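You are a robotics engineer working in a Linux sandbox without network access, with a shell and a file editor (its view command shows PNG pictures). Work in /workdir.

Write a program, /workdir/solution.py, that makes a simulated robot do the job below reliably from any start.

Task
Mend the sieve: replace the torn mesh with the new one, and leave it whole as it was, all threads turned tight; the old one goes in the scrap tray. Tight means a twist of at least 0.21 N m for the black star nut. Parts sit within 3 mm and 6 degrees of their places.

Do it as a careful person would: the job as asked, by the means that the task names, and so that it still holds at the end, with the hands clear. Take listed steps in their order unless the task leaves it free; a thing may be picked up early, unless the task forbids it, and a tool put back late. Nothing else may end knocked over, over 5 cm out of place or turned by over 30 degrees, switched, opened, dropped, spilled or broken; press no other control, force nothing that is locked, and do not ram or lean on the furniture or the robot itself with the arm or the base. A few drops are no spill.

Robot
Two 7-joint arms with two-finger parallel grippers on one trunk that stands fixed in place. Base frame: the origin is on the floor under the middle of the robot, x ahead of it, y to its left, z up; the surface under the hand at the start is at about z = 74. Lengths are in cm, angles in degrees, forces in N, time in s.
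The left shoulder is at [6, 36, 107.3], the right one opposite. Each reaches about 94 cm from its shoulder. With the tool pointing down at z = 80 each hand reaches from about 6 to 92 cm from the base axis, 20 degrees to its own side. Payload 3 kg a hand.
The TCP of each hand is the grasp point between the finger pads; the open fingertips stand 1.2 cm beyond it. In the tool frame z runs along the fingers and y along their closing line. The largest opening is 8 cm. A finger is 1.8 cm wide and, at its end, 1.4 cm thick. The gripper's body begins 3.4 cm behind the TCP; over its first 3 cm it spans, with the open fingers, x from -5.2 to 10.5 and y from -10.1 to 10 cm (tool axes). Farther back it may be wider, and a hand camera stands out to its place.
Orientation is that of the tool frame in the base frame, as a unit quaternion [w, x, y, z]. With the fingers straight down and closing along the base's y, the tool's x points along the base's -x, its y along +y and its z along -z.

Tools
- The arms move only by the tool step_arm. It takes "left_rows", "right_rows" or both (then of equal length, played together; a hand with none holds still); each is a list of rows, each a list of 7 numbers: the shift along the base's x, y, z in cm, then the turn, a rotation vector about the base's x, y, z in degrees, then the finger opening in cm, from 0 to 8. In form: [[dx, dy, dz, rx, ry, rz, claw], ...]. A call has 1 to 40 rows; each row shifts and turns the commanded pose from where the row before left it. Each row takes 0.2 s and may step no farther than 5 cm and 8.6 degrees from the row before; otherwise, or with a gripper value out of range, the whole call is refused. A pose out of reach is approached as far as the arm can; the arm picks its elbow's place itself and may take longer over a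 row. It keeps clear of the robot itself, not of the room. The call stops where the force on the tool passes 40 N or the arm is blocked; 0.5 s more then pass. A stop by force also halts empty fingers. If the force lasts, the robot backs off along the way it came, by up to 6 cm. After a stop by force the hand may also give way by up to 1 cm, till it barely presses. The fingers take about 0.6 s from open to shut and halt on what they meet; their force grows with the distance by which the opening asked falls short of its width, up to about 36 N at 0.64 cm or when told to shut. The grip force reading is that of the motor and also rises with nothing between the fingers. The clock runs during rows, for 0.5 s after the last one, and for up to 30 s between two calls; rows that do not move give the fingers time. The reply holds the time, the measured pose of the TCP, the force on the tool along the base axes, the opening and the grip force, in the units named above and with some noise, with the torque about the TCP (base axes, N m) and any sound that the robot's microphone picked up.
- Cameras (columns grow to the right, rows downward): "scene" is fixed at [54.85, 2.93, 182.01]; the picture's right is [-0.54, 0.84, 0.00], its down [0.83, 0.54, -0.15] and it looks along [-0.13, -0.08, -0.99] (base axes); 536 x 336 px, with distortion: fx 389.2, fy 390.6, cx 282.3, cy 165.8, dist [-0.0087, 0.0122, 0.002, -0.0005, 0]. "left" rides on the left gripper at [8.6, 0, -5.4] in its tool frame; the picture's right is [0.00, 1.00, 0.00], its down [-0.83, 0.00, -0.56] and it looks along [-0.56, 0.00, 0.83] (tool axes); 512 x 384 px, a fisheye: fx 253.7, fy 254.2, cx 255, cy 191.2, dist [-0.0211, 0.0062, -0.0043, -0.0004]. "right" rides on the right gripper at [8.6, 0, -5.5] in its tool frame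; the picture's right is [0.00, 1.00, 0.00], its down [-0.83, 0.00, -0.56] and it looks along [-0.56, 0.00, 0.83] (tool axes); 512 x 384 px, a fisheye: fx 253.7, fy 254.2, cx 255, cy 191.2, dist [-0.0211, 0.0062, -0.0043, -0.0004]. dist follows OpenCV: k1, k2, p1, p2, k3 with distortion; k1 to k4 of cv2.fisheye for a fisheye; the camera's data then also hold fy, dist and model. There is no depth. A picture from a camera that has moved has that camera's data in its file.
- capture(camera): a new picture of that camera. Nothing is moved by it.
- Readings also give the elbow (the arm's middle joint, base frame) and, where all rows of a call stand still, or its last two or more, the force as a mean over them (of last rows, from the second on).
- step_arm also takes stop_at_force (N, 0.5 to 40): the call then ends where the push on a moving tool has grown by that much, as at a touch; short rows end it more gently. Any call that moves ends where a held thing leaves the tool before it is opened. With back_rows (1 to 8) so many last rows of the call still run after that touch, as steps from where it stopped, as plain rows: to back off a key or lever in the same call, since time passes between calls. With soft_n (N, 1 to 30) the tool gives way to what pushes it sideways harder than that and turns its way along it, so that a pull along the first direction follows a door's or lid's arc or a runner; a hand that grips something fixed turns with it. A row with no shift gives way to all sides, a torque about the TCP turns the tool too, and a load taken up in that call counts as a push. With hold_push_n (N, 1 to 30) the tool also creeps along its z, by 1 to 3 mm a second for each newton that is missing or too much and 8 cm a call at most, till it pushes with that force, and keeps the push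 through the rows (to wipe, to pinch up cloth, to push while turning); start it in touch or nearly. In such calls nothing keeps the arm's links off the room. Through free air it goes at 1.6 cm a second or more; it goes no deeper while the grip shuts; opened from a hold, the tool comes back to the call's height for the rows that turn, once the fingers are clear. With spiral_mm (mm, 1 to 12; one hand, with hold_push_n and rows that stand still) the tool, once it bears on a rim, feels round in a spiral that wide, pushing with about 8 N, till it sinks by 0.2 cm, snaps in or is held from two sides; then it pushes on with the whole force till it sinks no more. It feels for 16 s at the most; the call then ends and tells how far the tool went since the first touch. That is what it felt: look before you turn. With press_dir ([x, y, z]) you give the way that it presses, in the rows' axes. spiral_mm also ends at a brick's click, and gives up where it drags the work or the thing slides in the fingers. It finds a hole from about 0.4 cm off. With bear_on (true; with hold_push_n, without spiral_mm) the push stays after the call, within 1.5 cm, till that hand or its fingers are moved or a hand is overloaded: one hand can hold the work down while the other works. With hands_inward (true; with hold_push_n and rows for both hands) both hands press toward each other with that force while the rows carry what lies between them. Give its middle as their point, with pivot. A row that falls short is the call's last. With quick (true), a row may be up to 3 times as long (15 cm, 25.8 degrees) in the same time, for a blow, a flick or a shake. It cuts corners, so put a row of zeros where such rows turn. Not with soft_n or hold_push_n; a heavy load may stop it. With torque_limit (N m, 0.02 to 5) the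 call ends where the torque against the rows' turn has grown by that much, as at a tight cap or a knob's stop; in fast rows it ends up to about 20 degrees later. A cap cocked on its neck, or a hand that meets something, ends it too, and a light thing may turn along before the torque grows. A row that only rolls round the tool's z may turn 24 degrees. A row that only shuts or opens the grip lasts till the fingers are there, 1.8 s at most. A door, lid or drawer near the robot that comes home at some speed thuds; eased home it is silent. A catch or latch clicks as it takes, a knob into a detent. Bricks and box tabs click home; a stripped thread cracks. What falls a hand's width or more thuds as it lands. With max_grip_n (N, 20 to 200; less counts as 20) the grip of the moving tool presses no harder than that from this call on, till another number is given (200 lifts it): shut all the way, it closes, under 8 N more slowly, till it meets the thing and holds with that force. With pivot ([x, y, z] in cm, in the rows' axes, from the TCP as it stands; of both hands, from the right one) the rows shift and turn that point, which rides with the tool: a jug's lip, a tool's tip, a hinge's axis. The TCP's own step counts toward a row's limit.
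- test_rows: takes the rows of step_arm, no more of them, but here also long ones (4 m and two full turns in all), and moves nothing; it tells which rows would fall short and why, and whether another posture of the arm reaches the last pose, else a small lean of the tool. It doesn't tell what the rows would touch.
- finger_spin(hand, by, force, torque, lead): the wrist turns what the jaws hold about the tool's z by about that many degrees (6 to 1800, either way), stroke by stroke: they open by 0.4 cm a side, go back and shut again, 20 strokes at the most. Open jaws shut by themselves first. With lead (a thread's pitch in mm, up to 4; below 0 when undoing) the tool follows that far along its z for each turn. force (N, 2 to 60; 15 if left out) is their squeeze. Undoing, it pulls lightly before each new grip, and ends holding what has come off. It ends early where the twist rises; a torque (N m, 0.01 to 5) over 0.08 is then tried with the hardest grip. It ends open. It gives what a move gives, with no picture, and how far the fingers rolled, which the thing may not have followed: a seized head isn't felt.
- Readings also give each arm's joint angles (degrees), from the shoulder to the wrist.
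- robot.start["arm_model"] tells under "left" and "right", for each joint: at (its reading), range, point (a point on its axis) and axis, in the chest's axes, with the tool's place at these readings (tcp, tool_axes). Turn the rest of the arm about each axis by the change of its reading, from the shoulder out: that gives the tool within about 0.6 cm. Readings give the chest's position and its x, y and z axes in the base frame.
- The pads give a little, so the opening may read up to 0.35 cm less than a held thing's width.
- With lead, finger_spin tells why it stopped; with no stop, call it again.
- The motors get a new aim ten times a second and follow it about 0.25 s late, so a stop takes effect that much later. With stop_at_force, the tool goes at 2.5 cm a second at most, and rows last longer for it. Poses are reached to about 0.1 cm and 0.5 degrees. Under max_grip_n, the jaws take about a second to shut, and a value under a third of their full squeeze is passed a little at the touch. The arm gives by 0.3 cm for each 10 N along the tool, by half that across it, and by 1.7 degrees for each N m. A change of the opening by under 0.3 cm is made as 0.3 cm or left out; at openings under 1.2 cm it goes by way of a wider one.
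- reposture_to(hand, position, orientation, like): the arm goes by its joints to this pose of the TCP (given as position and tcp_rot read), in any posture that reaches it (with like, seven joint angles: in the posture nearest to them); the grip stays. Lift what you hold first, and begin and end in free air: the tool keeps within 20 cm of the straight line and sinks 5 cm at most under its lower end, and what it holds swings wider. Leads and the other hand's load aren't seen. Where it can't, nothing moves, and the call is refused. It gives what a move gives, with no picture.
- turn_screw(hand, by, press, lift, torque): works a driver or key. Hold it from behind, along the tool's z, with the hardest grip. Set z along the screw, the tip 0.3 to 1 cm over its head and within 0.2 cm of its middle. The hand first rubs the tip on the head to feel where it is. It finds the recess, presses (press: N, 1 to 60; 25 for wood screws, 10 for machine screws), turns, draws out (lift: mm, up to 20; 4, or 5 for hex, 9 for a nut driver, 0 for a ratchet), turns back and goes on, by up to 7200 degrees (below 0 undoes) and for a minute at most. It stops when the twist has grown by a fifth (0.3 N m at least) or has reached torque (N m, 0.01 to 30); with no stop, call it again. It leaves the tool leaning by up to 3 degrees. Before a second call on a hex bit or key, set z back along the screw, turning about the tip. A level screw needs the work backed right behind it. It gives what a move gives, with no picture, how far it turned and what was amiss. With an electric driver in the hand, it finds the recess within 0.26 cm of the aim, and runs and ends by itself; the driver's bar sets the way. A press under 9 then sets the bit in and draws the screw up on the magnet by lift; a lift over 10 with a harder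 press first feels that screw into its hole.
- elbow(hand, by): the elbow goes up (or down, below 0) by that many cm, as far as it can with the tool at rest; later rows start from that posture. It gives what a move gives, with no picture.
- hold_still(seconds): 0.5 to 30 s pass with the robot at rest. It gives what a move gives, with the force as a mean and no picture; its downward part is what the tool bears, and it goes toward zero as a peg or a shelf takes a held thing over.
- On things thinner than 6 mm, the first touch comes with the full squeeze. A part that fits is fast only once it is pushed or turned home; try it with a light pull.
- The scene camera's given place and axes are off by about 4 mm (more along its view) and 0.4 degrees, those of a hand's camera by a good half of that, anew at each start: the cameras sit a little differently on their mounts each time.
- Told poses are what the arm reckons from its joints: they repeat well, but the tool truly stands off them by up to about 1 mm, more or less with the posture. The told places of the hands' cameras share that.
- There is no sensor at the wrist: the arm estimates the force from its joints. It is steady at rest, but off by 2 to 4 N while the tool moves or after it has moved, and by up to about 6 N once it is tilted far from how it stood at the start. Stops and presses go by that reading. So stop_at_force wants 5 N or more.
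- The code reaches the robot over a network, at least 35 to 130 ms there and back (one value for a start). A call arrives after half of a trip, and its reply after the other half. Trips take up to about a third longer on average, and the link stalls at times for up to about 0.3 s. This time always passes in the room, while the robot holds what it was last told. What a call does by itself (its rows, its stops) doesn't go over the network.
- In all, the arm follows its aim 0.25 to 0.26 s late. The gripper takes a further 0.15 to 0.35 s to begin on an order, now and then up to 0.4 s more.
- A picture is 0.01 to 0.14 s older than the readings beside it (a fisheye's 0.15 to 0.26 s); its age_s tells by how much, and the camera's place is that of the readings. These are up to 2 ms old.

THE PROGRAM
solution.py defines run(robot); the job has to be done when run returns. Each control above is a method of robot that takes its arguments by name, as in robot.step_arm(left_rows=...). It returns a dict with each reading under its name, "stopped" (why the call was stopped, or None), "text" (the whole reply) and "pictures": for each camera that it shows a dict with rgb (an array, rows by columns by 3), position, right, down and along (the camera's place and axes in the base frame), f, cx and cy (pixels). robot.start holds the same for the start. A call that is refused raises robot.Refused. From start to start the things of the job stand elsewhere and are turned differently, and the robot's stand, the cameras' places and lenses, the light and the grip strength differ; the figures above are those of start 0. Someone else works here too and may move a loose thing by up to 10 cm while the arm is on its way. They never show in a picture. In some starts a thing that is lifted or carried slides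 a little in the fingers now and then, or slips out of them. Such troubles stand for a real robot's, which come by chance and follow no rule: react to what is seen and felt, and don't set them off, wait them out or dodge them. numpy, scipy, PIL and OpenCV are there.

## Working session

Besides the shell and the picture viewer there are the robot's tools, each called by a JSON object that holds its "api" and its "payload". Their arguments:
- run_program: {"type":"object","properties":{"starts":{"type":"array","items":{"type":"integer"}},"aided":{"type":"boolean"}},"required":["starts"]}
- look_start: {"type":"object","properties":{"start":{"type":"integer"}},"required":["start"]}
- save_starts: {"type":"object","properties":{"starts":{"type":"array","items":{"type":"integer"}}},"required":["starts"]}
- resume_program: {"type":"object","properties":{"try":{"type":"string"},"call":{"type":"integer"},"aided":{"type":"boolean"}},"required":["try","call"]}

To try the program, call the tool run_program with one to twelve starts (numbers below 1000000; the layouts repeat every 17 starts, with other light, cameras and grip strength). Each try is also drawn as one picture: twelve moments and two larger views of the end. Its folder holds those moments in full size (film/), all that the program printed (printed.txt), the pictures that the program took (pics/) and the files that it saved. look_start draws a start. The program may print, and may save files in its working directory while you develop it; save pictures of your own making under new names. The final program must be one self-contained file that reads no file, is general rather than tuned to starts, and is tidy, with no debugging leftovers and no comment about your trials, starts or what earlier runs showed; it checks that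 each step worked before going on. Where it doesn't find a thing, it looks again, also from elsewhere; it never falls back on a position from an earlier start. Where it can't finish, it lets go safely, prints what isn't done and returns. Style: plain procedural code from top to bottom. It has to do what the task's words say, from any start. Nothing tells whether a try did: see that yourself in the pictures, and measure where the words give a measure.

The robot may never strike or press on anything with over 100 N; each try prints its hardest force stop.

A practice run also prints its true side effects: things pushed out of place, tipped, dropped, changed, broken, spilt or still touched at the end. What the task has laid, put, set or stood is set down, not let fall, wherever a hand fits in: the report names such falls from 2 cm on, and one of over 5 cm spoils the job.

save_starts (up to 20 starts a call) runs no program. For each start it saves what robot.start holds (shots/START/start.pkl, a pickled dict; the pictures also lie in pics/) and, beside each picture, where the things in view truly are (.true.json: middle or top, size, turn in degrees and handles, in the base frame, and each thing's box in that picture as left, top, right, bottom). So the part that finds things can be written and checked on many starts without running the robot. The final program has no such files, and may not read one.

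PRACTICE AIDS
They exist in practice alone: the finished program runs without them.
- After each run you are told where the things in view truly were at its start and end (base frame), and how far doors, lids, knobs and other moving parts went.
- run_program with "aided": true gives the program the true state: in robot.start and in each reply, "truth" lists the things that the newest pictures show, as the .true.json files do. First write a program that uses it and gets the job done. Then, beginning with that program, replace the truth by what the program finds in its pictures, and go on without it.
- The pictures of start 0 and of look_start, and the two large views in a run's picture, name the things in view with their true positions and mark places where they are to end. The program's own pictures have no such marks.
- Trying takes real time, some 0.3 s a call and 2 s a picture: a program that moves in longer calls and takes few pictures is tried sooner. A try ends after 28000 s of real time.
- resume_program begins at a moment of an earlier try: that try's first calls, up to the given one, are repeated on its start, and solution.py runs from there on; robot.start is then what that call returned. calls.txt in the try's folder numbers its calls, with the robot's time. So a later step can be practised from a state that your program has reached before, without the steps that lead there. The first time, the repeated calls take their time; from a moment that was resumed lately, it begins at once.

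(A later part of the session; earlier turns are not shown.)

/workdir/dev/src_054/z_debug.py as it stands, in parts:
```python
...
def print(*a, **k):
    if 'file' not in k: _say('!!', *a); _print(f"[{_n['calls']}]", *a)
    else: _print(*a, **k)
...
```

{"api": "run_program", "payload": {"starts": [1060,1061,1062,1063,1064,1065,1066,1067,1068,1069,1070,1074], "aided": false}}

```text
start 1060: the program ran to its end; ended at 1087 s after 764 calls; force stops 0; side effects: none; picture: runs/054_start1060/film.png
truly, at the start (base frame, cm): sieve base frame middle [56.4, 16.5, 78.6], turned -61.0 degrees; new mesh middle [54.3, 53.4, 76.4], turned -97.0 degrees; sieve clamp frame middle [56.4, 16.5, 78.9], turned -61.0 degrees; green sieve handle middle [50.9, 26.7, 81.3], turned 119.0 degrees; green sieve handle middle [62.0, 6.2, 81.3], turned -61.0 degrees; black star nut middle [51.6, 25.3, 82.1], turned -61.0 degrees; black star nut middle [61.3, 7.6, 82.1], turned -61.0 degrees; torn mesh middle [56.4, 16.5, 77.5], turned -61.0 degrees; scrap tray top [51.8, -12.0, 74.4], turned -89.0 degrees; scrap tray middle [51.8, -12.0, 75.7], turned -89.0 degrees; mesh board middle [55.4, 51.9, 75.1], turned -93.0 degrees
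truly, at the end (base frame, cm): sieve base frame middle [56.0, 16.8, 78.6], turned -73.0 degrees; new mesh middle [56.0, 16.7, 77.5], turned -73.0 degrees; sieve clamp frame middle [55.9, 16.8, 78.9], turned -73.0 degrees; green sieve handle middle [52.6, 28.0, 81.3], turned 107.0 degrees; green sieve handle middle [59.4, 5.6, 81.3], turned -73.0 degrees; black star nut middle [53.1, 26.5, 82.1], turned 150.0 degrees; black star nut middle [59.0, 7.1, 82.1], turned 180.0 degrees; torn mesh middle [51.7, -12.2, 75.9], turned -89.0 degrees; scrap tray top [51.8, -12.0, 74.4], turned -89.0 degrees
The sieve is mended.

start 1061: the program ran to its end; ended at 994 s after 701 calls; force stops 0; side effects: none; picture: runs/054_start1061/film.png
truly, at the start (base frame, cm): sieve base frame middle [59.8, 17.8, 78.6], turned -44.0 degrees; new mesh middle [63.7, 51.8, 76.4], turned 94.0 degrees; sieve clamp frame middle [59.8, 17.8, 78.9], turned -44.0 degrees; green sieve handle middle [51.3, 25.9, 81.3], turned 136.0 degrees; green sieve handle middle [68.3, 9.8, 81.3], turned -44.0 degrees; black star nut middle [52.5, 24.8, 82.1], turned -44.0 degrees; black star nut middle [67.1, 10.9, 82.1], turned -44.0 degrees; torn mesh middle [59.8, 17.8, 77.5], turned -44.0 degrees; scrap tray top [63.5, -16.0, 74.4], turned -103.0 degrees; mesh board middle [59.2, 48.4, 75.1], turned -89.0 degrees; scrap tray middle [63.5, -16.0, 75.7], turned -103.0 degrees
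truly, at the end (base frame, cm): sieve base frame middle [60.4, 17.6, 78.6], turned -58.0 degrees; new mesh middle [60.4, 17.5, 77.5], turned 122.0 degrees; sieve clamp frame middle [60.5, 17.6, 78.9], turned -58.0 degrees; green sieve handle middle [54.2, 27.6, 81.3], turned 122.0 degrees; green sieve handle middle [66.6, 7.7, 81.3], turned -59.0 degrees; black star nut middle [55.1, 26.2, 82.1], turned -161.0 degrees; black star nut middle [65.7, 9.0, 82.1], turned 178.0 degrees; torn mesh middle [63.3, -16.1, 75.9], turned -103.0 degrees; scrap tray top [63.5, -16.0, 74.4], turned -103.0 degrees
The sieve is mended.

start 1062: the program ran to its end; ended at 976 s after 658 calls; force stops 0; side effects: none; picture: runs/054_start1062/film.png
truly, at the start (base frame, cm): sieve base frame middle [66.5, 13.2, 78.6], turned -110.0 degrees; new mesh middle [65.6, 48.9, 76.4], turned 173.0 degrees; sieve clamp frame middle [66.5, 13.2, 78.9], turned -110.0 degrees; green sieve handle middle [70.5, 24.2, 81.3], turned 70.0 degrees; green sieve handle middle [62.5, 2.2, 81.3], turned -110.0 degrees; black star nut middle [70.0, 22.7, 82.1], turned -110.0 degrees; black star nut middle [63.0, 3.7, 82.1], turned -110.0 degrees; torn mesh middle [66.5, 13.2, 77.5], turned -110.0 degrees; scrap tray top [65.0, -17.8, 74.4], turned -90.0 degrees; scrap tray middle [65.0, -17.8, 75.7], turned -90.0 degrees; mesh board middle [60.5, 46.6, 75.1], turned -93.0 degrees
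truly, at the end (base frame, cm): sieve base frame middle [66.0, 13.5, 78.6], turned -121.0 degrees; new mesh middle [66.0, 13.6, 77.5], turned 59.0 degrees; sieve clamp frame middle [66.1, 13.6, 78.9], turned -121.0 degrees; green sieve handle middle [72.0, 23.6, 81.3], turned 60.0 degrees; green sieve handle middle [60.0, 3.4, 81.3], turned -121.0 degrees; black star nut middle [71.2, 22.1, 82.1], turned 140.0 degrees; black star nut middle [60.8, 4.8, 82.1], turned 127.0 degrees; torn mesh middle [64.9, -18.0, 75.9], turned -90.0 degrees; scrap tray top [65.0, -17.8, 74.4], turned -90.0 degrees
The sieve is mended.

start 1063: the program ran to its end; ended at 1061 s after 694 calls; force stops 0; side effects: none; picture: runs/054_start1063/film.png
truly, at the start (base frame, cm): sieve base frame middle [62.6, 11.6, 78.6], turned -73.0 degrees; new mesh middle [59.7, 47.4, 76.4], turned -62.0 degrees; sieve clamp frame middle [62.6, 11.6, 78.9], turned -73.0 degrees; green sieve handle middle [59.1, 22.8, 81.3], turned 107.0 degrees; green sieve handle middle [66.1, 0.4, 81.3], turned -73.0 degrees; black star nut middle [59.6, 21.2, 82.1], turned -73.0 degrees; black star nut middle [65.6, 1.9, 82.1], turned -73.0 degrees; torn mesh middle [62.6, 11.6, 77.5], turned -73.0 degrees; scrap tray top [53.8, -20.6, 74.4], turned -99.0 degrees; mesh board middle [60.2, 44.8, 75.1], turned -93.0 degrees; scrap tray middle [53.8, -20.6, 75.7], turned -99.0 degrees
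truly, at the end (base frame, cm): sieve base frame middle [62.5, 11.3, 78.6], turned -83.0 degrees; new mesh middle [62.6, 11.4, 77.5], turned -83.0 degrees; sieve clamp frame middle [62.6, 11.3, 78.9], turned -83.0 degrees; green sieve handle middle [61.0, 23.0, 81.3], turned 97.0 degrees; green sieve handle middle [64.1, -0.3, 81.3], turned -82.0 degrees; black star nut middle [61.2, 21.3, 82.1], turned -142.0 degrees; black star nut middle [63.8, 1.3, 82.1], turned 88.0 degrees; torn mesh middle [53.7, -20.9, 75.9], turned -99.0 degrees; scrap tray top [53.8, -20.6, 74.4], turned -99.0 degrees
Trying again: the second nut is not where it was
Trying again: the second nut needed another grip
The sieve is mended.

start 1064: the program ran to its end; ended at 1082 s after 729 calls; force stops 0; side effects: none; picture: runs/054_start1064/film.png
truly, at the start (base frame, cm): sieve base frame middle [47.6, 14.4, 78.6], turned -85.0 degrees; new mesh middle [54.4, 41.6, 76.4], turned 115.0 degrees; sieve clamp frame middle [47.6, 14.4, 78.9], turned -85.0 degrees; green sieve handle middle [46.6, 26.1, 81.3], turned 95.0 degrees; green sieve handle middle [48.6, 2.8, 81.3], turned -85.0 degrees; black star nut middle [46.8, 24.5, 82.1], turned -85.0 degrees; black star nut middle [48.4, 4.4, 82.1], turned -85.0 degrees; torn mesh middle [47.6, 14.4, 77.5], turned -85.0 degrees; scrap tray top [48.3, -15.6, 74.4], turned -113.0 degrees; mesh board middle [52.4, 50.5, 75.1], turned -83.0 degrees; scrap tray middle [48.3, -15.6, 75.7], turned -113.0 degrees
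truly, at the end (base frame, cm): sieve base frame middle [47.5, 14.3, 78.6], turned -93.0 degrees; new mesh middle [47.6, 14.3, 77.5], turned 87.0 degrees; sieve clamp frame middle [47.5, 14.3, 78.9], turned -93.0 degrees; green sieve handle middle [48.0, 26.1, 81.3], turned 87.0 degrees; green sieve handle middle [46.9, 2.6, 81.3], turned -94.0 degrees; black star nut middle [48.0, 24.4, 82.1], turned -176.0 degrees; black star nut middle [47.1, 4.2, 82.1], turned 178.0 degrees; torn mesh middle [48.1, -15.7, 75.9], turned -113.0 degrees; scrap tray top [48.3, -15.6, 74.4], turned -113.0 degrees
Trying again: the new mesh is not where it was
The sieve is mended.

start 1065: the program ran to its end; ended at 1074 s after 699 calls; force stops 0; side effects: none; picture: runs/054_start1065/film.png
truly, at the start (base frame, cm): sieve base frame middle [56.1, 18.3, 78.6], turned -69.0 degrees; new mesh middle [52.1, 58.6, 76.4], turned -161.0 degrees; sieve clamp frame middle [56.1, 18.3, 78.9], turned -69.0 degrees; green sieve handle middle [51.8, 29.2, 81.3], turned 111.0 degrees; green sieve handle middle [60.4, 7.4, 81.3], turned -69.0 degrees; black star nut middle [52.4, 27.7, 82.1], turned -69.0 degrees; black star nut middle [59.8, 8.9, 82.1], turned -69.0 degrees; torn mesh middle [56.1, 18.3, 77.5], turned -69.0 degrees; scrap tray top [52.3, -16.5, 74.4], turned -89.0 degrees; scrap tray middle [52.3, -16.5, 75.7], turned -89.0 degrees; mesh board middle [51.8, 52.7, 75.1], turned -84.0 degrees
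truly, at the end (base frame, cm): sieve base frame middle [56.0, 18.2, 78.6], turned -75.0 degrees; new mesh middle [56.1, 18.1, 77.5], turned 105.0 degrees; sieve clamp frame middle [56.0, 18.1, 78.9], turned -75.0 degrees; green sieve handle middle [53.0, 29.5, 81.3], turned 103.0 degrees; green sieve handle middle [59.0, 6.9, 81.3], turned -75.0 degrees; black star nut middle [53.5, 28.0, 82.1], turned -176.0 degrees; black star nut middle [58.6, 8.4, 82.1], turned 174.0 degrees; torn mesh middle [52.2, -16.7, 75.9], turned -89.0 degrees; scrap tray top [52.3, -16.5, 74.4], turned -89.0 degrees
Trying again: the second handle is not where it was
The sieve is mended.

start 1066: the program ran to its end; ended at 1017 s after 691 calls; force stops 0; side effects: none; picture: runs/054_start1066/film.png
truly, at the start (base frame, cm): sieve base frame middle [54.9, 13.3, 78.6], turned -75.0 degrees; new mesh middle [55.6, 44.1, 76.4], turned -67.0 degrees; sieve clamp frame middle [54.9, 13.3, 78.9], turned -75.0 degrees; green sieve handle middle [52.0, 24.6, 81.3], turned 105.0 degrees; green sieve handle middle [57.9, 1.9, 81.3], turned -75.0 degrees; black star nut middle [52.4, 23.0, 82.1], turned -75.0 degrees; black star nut middle [57.5, 3.5, 82.1], turned -75.0 degrees; torn mesh middle [54.9, 13.3, 77.5], turned -75.0 degrees; scrap tray top [60.9, -20.0, 74.4], turned -86.0 degrees; scrap tray middle [60.9, -20.0, 75.7], turned -86.0 degrees; mesh board middle [59.7, 48.4, 75.1], turned -87.0 degrees
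truly, at the end (base frame, cm): sieve base frame middle [53.9, 13.7, 78.6], turned -88.0 degrees; new mesh middle [54.0, 13.8, 77.5], turned -87.0 degrees; sieve clamp frame middle [53.9, 13.8, 78.9], turned -88.0 degrees; green sieve handle middle [53.5, 25.5, 81.3], turned 92.0 degrees; green sieve handle middle [54.3, 2.0, 81.3], turned -89.0 degrees; black star nut middle [53.6, 23.8, 82.1], turned 169.0 degrees; black star nut middle [54.3, 3.6, 82.1], turned -179.0 degrees; torn mesh middle [60.7, -20.1, 75.9], turned -85.0 degrees; scrap tray top [60.9, -20.0, 74.4], turned -86.0 degrees
The sieve is mended.

start 1067: the program ran to its end; ended at 949 s after 654 calls; force stops 0; side effects: none; picture: runs/054_start1067/film.png
truly, at the start (base frame, cm): sieve base frame middle [68.4, 10.5, 78.6], turned -133.0 degrees; new mesh middle [68.6, 38.3, 76.4], turned -3.0 degrees; sieve clamp frame middle [68.4, 10.5, 78.9], turned -133.0 degrees; green sieve handle middle [76.3, 19.1, 81.3], turned 47.0 degrees; green sieve handle middle [60.4, 1.9, 81.3], turned -133.0 degrees; black star nut middle [75.2, 17.9, 82.1], turned -133.0 degrees; black star nut middle [61.5, 3.1, 82.1], turned -133.0 degrees; torn mesh middle [68.4, 10.5, 77.5], turned -133.0 degrees; scrap tray top [62.6, -19.6, 74.4], turned -98.0 degrees; scrap tray middle [62.6, -19.6, 75.7], turned -98.0 degrees; mesh board middle [70.9, 45.6, 75.1], turned -110.0 degrees
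truly, at the end (base frame, cm): sieve base frame middle [68.5, 10.4, 78.6], turned -141.0 degrees; new mesh middle [68.5, 10.3, 77.5], turned 39.0 degrees; sieve clamp frame middle [68.5, 10.5, 78.9], turned -141.0 degrees; green sieve handle middle [77.6, 17.9, 81.3], turned 38.0 degrees; green sieve handle middle [59.4, 3.1, 81.3], turned -143.0 degrees; black star nut middle [76.4, 16.8, 82.1], turned 92.0 degrees; black star nut middle [60.7, 4.0, 82.1], turned 159.0 degrees; torn mesh middle [62.4, -19.7, 75.9], turned -98.0 degrees; scrap tray top [62.6, -19.6, 74.4], turned -98.0 degrees
The sieve is mended.

start 1068: the program ran to its end; ended at 954 s after 654 calls; force stops 0; side effects: none; picture: runs/054_start1068/film.png
truly, at the start (base frame, cm): sieve base frame middle [70.2, 5.0, 78.6], turned -128.0 degrees; new mesh middle [58.0, 32.8, 76.4], turned -52.0 degrees; sieve clamp frame middle [70.2, 5.0, 78.9], turned -128.0 degrees; green sieve handle middle [77.5, 14.2, 81.3], turned 52.0 degrees; green sieve handle middle [63.0, -4.2, 81.3], turned -128.0 degrees; black star nut middle [76.5, 12.9, 82.1], turned -128.0 degrees; black star nut middle [64.0, -2.9, 82.1], turned -128.0 degrees; torn mesh middle [70.2, 5.0, 77.5], turned -128.0 degrees; scrap tray top [62.7, -23.2, 74.4], turned -89.0 degrees; scrap tray middle [62.7, -23.2, 75.7], turned -89.0 degrees; mesh board middle [59.4, 36.6, 75.1], turned -87.0 degrees
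truly, at the end (base frame, cm): sieve base frame middle [70.8, 4.5, 78.6], turned -138.0 degrees; new mesh middle [70.7, 4.5, 77.5], turned -138.0 degrees; sieve clamp frame middle [70.7, 4.5, 78.9], turned -138.0 degrees; green sieve handle middle [79.5, 12.3, 81.3], turned 40.0 degrees; green sieve handle middle [62.0, -3.3, 81.3], turned -139.0 degrees; black star nut middle [78.3, 11.2, 82.1], turned 107.0 degrees; black star nut middle [63.2, -2.2, 82.1], turned 119.0 degrees; torn mesh middle [62.5, -23.3, 75.9], turned -89.0 degrees; scrap tray top [62.7, -23.2, 74.4], turned -89.0 degrees
The sieve is mended.

start 1069: the program ran to its end; ended at 972 s after 671 calls; force stops 0; side effects: none; picture: runs/054_start1069/film.png
truly, at the start (base frame, cm): sieve base frame middle [61.7, 15.3, 78.6], turned -64.0 degrees; new mesh middle [72.6, 46.5, 76.4], turned 61.0 degrees; sieve clamp frame middle [61.7, 15.3, 78.9], turned -64.0 degrees; green sieve handle middle [56.6, 25.8, 81.3], turned 116.0 degrees; green sieve handle middle [66.8, 4.7, 81.3], turned -64.0 degrees; black star nut middle [57.3, 24.4, 82.1], turned -64.0 degrees; black star nut middle [66.1, 6.2, 82.1], turned -64.0 degrees; torn mesh middle [61.7, 15.3, 77.5], turned -64.0 degrees; scrap tray top [63.7, -13.5, 74.4], turned -94.0 degrees; scrap tray middle [63.7, -13.5, 75.7], turned -94.0 degrees; mesh board middle [64.0, 52.8, 75.1], turned -98.0 degrees
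truly, at the end (base frame, cm): sieve base frame middle [61.7, 15.4, 78.6], turned -74.0 degrees; new mesh middle [61.8, 15.4, 77.5], turned 106.0 degrees; sieve clamp frame middle [61.7, 15.4, 78.9], turned -74.0 degrees; green sieve handle middle [58.5, 26.7, 81.3], turned 105.0 degrees; green sieve handle middle [65.0, 4.2, 81.3], turned -74.0 degrees; black star nut middle [58.9, 25.1, 82.1], turned 169.0 degrees; black star nut middle [64.5, 5.7, 82.1], turned -173.0 degrees; torn mesh middle [63.5, -13.2, 75.9], turned -94.0 degrees; scrap tray top [63.7, -13.5, 74.4], turned -94.0 degrees
The sieve is mended.

start 1070: the program ran to its end; ended at 1200 s after 727 calls; force stops 0; side effects: none; picture: runs/054_start1070/film.png
truly, at the start (base frame, cm): sieve base frame middle [50.4, 4.8, 78.6], turned -114.0 degrees; new mesh middle [53.2, 44.9, 76.4], turned -55.0 degrees; sieve clamp frame middle [50.4, 4.8, 78.9], turned -114.0 degrees; green sieve handle middle [55.2, 15.5, 81.3], turned 66.0 degrees; green sieve handle middle [45.6, -5.9, 81.3], turned -114.0 degrees; black star nut middle [54.5, 14.0, 82.1], turned -114.0 degrees; black star nut middle [46.3, -4.4, 82.1], turned -114.0 degrees; torn mesh middle [50.4, 4.8, 77.5], turned -114.0 degrees; scrap tray top [57.6, -27.1, 74.4], turned -111.0 degrees; scrap tray middle [57.6, -27.1, 75.7], turned -111.0 degrees; mesh board middle [56.9, 43.4, 75.1], turned -95.0 degrees
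truly, at the end (base frame, cm): sieve base frame middle [51.1, 4.4, 78.6], turned -124.0 degrees; new mesh middle [51.0, 4.3, 77.5], turned -123.0 degrees; sieve clamp frame middle [51.1, 4.4, 78.9], turned -124.0 degrees; green sieve handle middle [57.6, 14.1, 81.3], turned 55.0 degrees; green sieve handle middle [44.6, -5.4, 81.3], turned -124.0 degrees; black star nut middle [56.7, 12.8, 82.1], turned 72.0 degrees; black star nut middle [45.4, -4.0, 82.1], turned 173.0 degrees; torn mesh middle [57.4, -27.4, 75.9], turned -111.0 degrees; scrap tray top [57.6, -27.1, 74.4], turned -111.0 degrees
Trying again: the second handle slipped out of the fingers
Trying again: the clamp frame slipped out of the fingers
The sieve is mended.

start 1074: the program ran to its end; ended at 1133 s after 762 calls; force stops 0; side effects: none; picture: runs/054_start1074/film.png
truly, at the start (base frame, cm): sieve base frame middle [62.5, 15.4, 78.6], turned -63.0 degrees; new mesh middle [59.7, 51.1, 76.4], turned -148.0 degrees; sieve clamp frame middle [62.5, 15.4, 78.9], turned -63.0 degrees; green sieve handle middle [57.1, 25.8, 81.3], turned 117.0 degrees; green sieve handle middle [67.9, 5.0, 81.3], turned -63.0 degrees; black star nut middle [57.8, 24.4, 82.1], turned -63.0 degrees; black star nut middle [67.1, 6.5, 82.1], turned -63.0 degrees; torn mesh middle [62.5, 15.4, 77.5], turned -63.0 degrees; scrap tray top [59.7, -17.8, 74.4], turned -70.0 degrees; scrap tray middle [59.7, -17.8, 75.7], turned -70.0 degrees; mesh board middle [63.9, 52.9, 75.1], turned -82.0 degrees
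truly, at the end (base frame, cm): sieve base frame middle [62.7, 15.2, 78.6], turned -76.0 degrees; new mesh middle [62.7, 15.2, 77.5], turned 104.0 degrees; sieve clamp frame middle [62.7, 15.2, 78.9], turned -76.0 degrees; green sieve handle middle [59.8, 26.6, 81.3], turned 104.0 degrees; green sieve handle middle [65.5, 3.9, 81.3], turned -77.0 degrees; black star nut middle [60.2, 25.0, 82.1], turned 143.0 degrees; black star nut middle [65.2, 5.4, 82.1], turned -36.0 degrees; torn mesh middle [59.7, -18.2, 75.9], turned -71.0 degrees; scrap tray top [59.7, -17.8, 74.4], turned -70.0 degrees
Trying again: the second handle is not where it was
The sieve is mended.
```

View /workdir/runs/054_start1070/film.png

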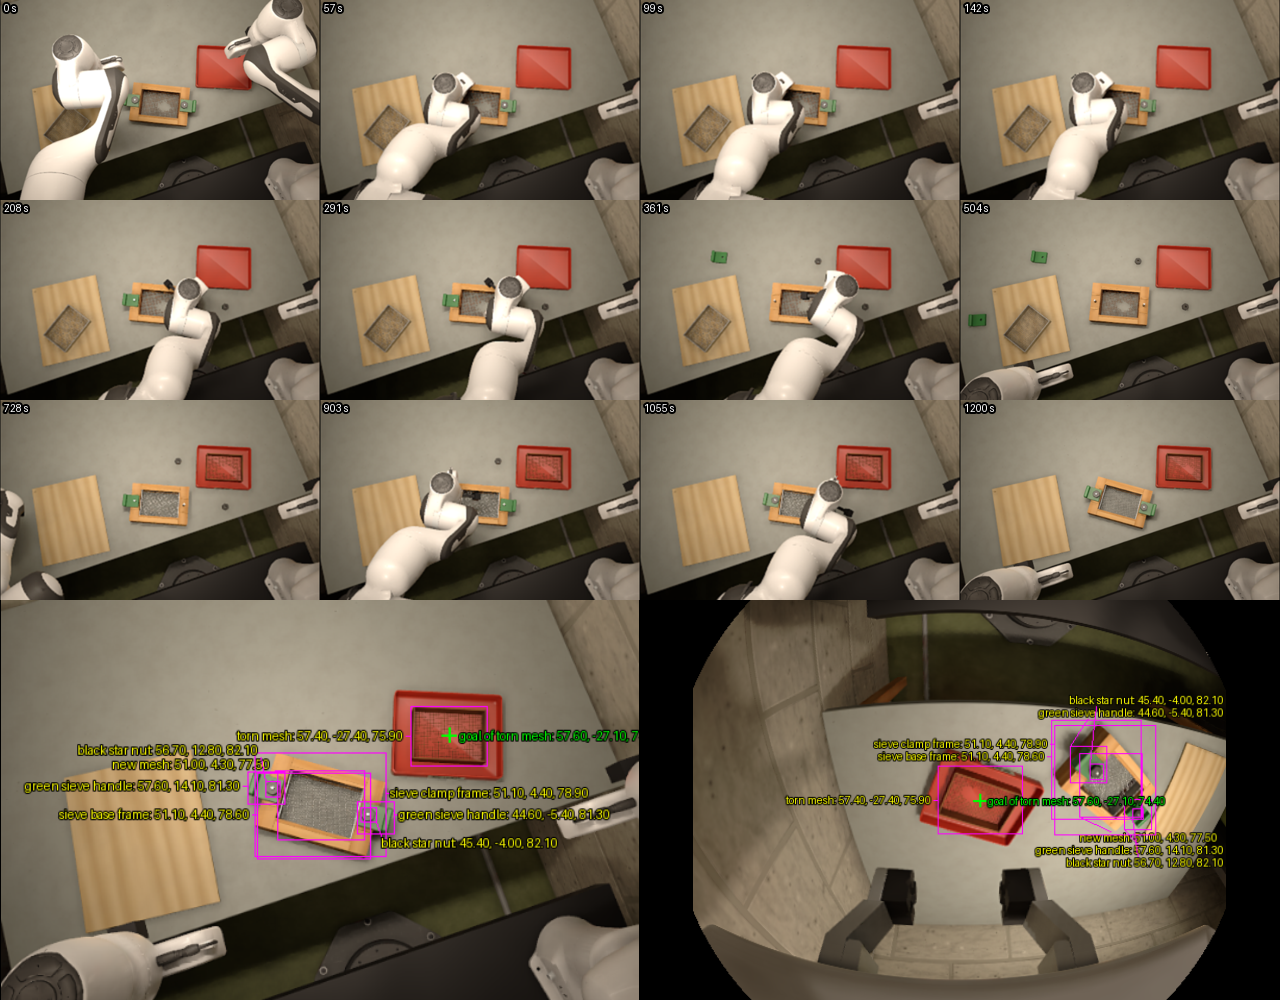

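```bash
cd /workdir && cmp solution.py runs/054_start1074/solution.py && cmp solution.py dev/final_054.py && echo same && python - <<'E'
import numpy as np
# base, yaw, mesh, clamp, handles, nuts : true end values reported for run 054
D={1060:((56.0,16.8),-73,(56.0,16.7),(55.9,16.8),[(52.6,28.0),(59.4,5.6)],[(53.1,26.5),(59.0,7.1)]),
1061:((60.4,17.6),-58,(60.4,17.5),(60.5,17.6),[(54.2,27.6),(66.6,7.7)],[(55.1,26.2),(65.7,9.0)]),
1062:((66.0,13.5),-121,(66.0,13.6),(66.1,13.6),[(72.0,23.6),(60.0,3.4)],[(71.2,22.1),(60.8,4.8)]),
1063:((62.5,11.3),-83,(62.6,11.4),(62.6,11.3),[(61.0,23.0),(64.1,-0.3)],[(61.2,21.3),(63.8,1.3)]),
1064:((47.5,14.3),-93,(47.6,14.3),(47.5,14.3),[(48.0,26.1),(46.9,2.6)],[(48.0,24.4),(47.1,4.2)]),
1065:((56.0,18.2),-75,(56.1,18.1),(56.0,18.1),[(53.0,29.5),(59.0,6.9)],[(53.5,28.0),(58.6,8.4)]),
1066:((53.9,13.7),-88,(54.0,13.8),(53.9,13.8),[(53.5,25.5),(54.3,2.0)],[(53.6,23.8),(54.3,3.6)]),
1067:((68.5,10.4),-141,(68.5,10.3),(68.5,10.5),[(77.6,17.9),(59.4,3.1)],[(76.4,16.8),(60.7,4.0)]),
1068:((70.8,4.5),-138,(70.7,4.5),(70.7,4.5),[(79.5,12.3),(62.0,-3.3)],[(78.3,11.2),(63.2,-2.2)]),
1069:((61.7,15.4),-74,(61.8,15.4),(61.7,15.4),[(58.5,26.7),(65.0,4.2)],[(58.9,25.1),(64.5,5.7)]),
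1070:((51.1,4.4),-124,(51.0,4.3),(51.1,4.4),[(57.6,14.1),(44.6,-5.4)],[(56.7,12.8),(45.4,-4.0)]),
1074:((62.7,15.2),-76,(62.7,15.2),(62.7,15.2),[(59.8,26.6),(65.5,3.9)],[(60.2,25.0),(65.2,5.4)])}
for s,(b,y,m,c,h,n) in D.items():
    b=np.array(b); u=np.array(n[0])-n[1]; u/=np.linalg.norm(u)
    e=[np.linalg.norm(m-b),np.linalg.norm(c-b)]+[np.linalg.norm(np.array(p)-b-k*r*u) for P,r in((h,11.7),(n,10.1)) for p,k in zip(P,(1,-1))]
    print(s,'worst mm',round(10*max(e),1))
E
grep -n "#" solution.py | grep -i -E "start|trial|run [0-9]|earlier|debug"
```

```text
same
1060 worst mm 1.0
1061 worst mm 1.0
1062 worst mm 1.4
1063 worst mm 1.4
1064 worst mm 1.1
1065 worst mm 1.4
1066 worst mm 1.4
1067 worst mm 1.1
1068 worst mm 1.0
1069 worst mm 1.0
1070 worst mm 1.4
1074 worst mm 1.0
```

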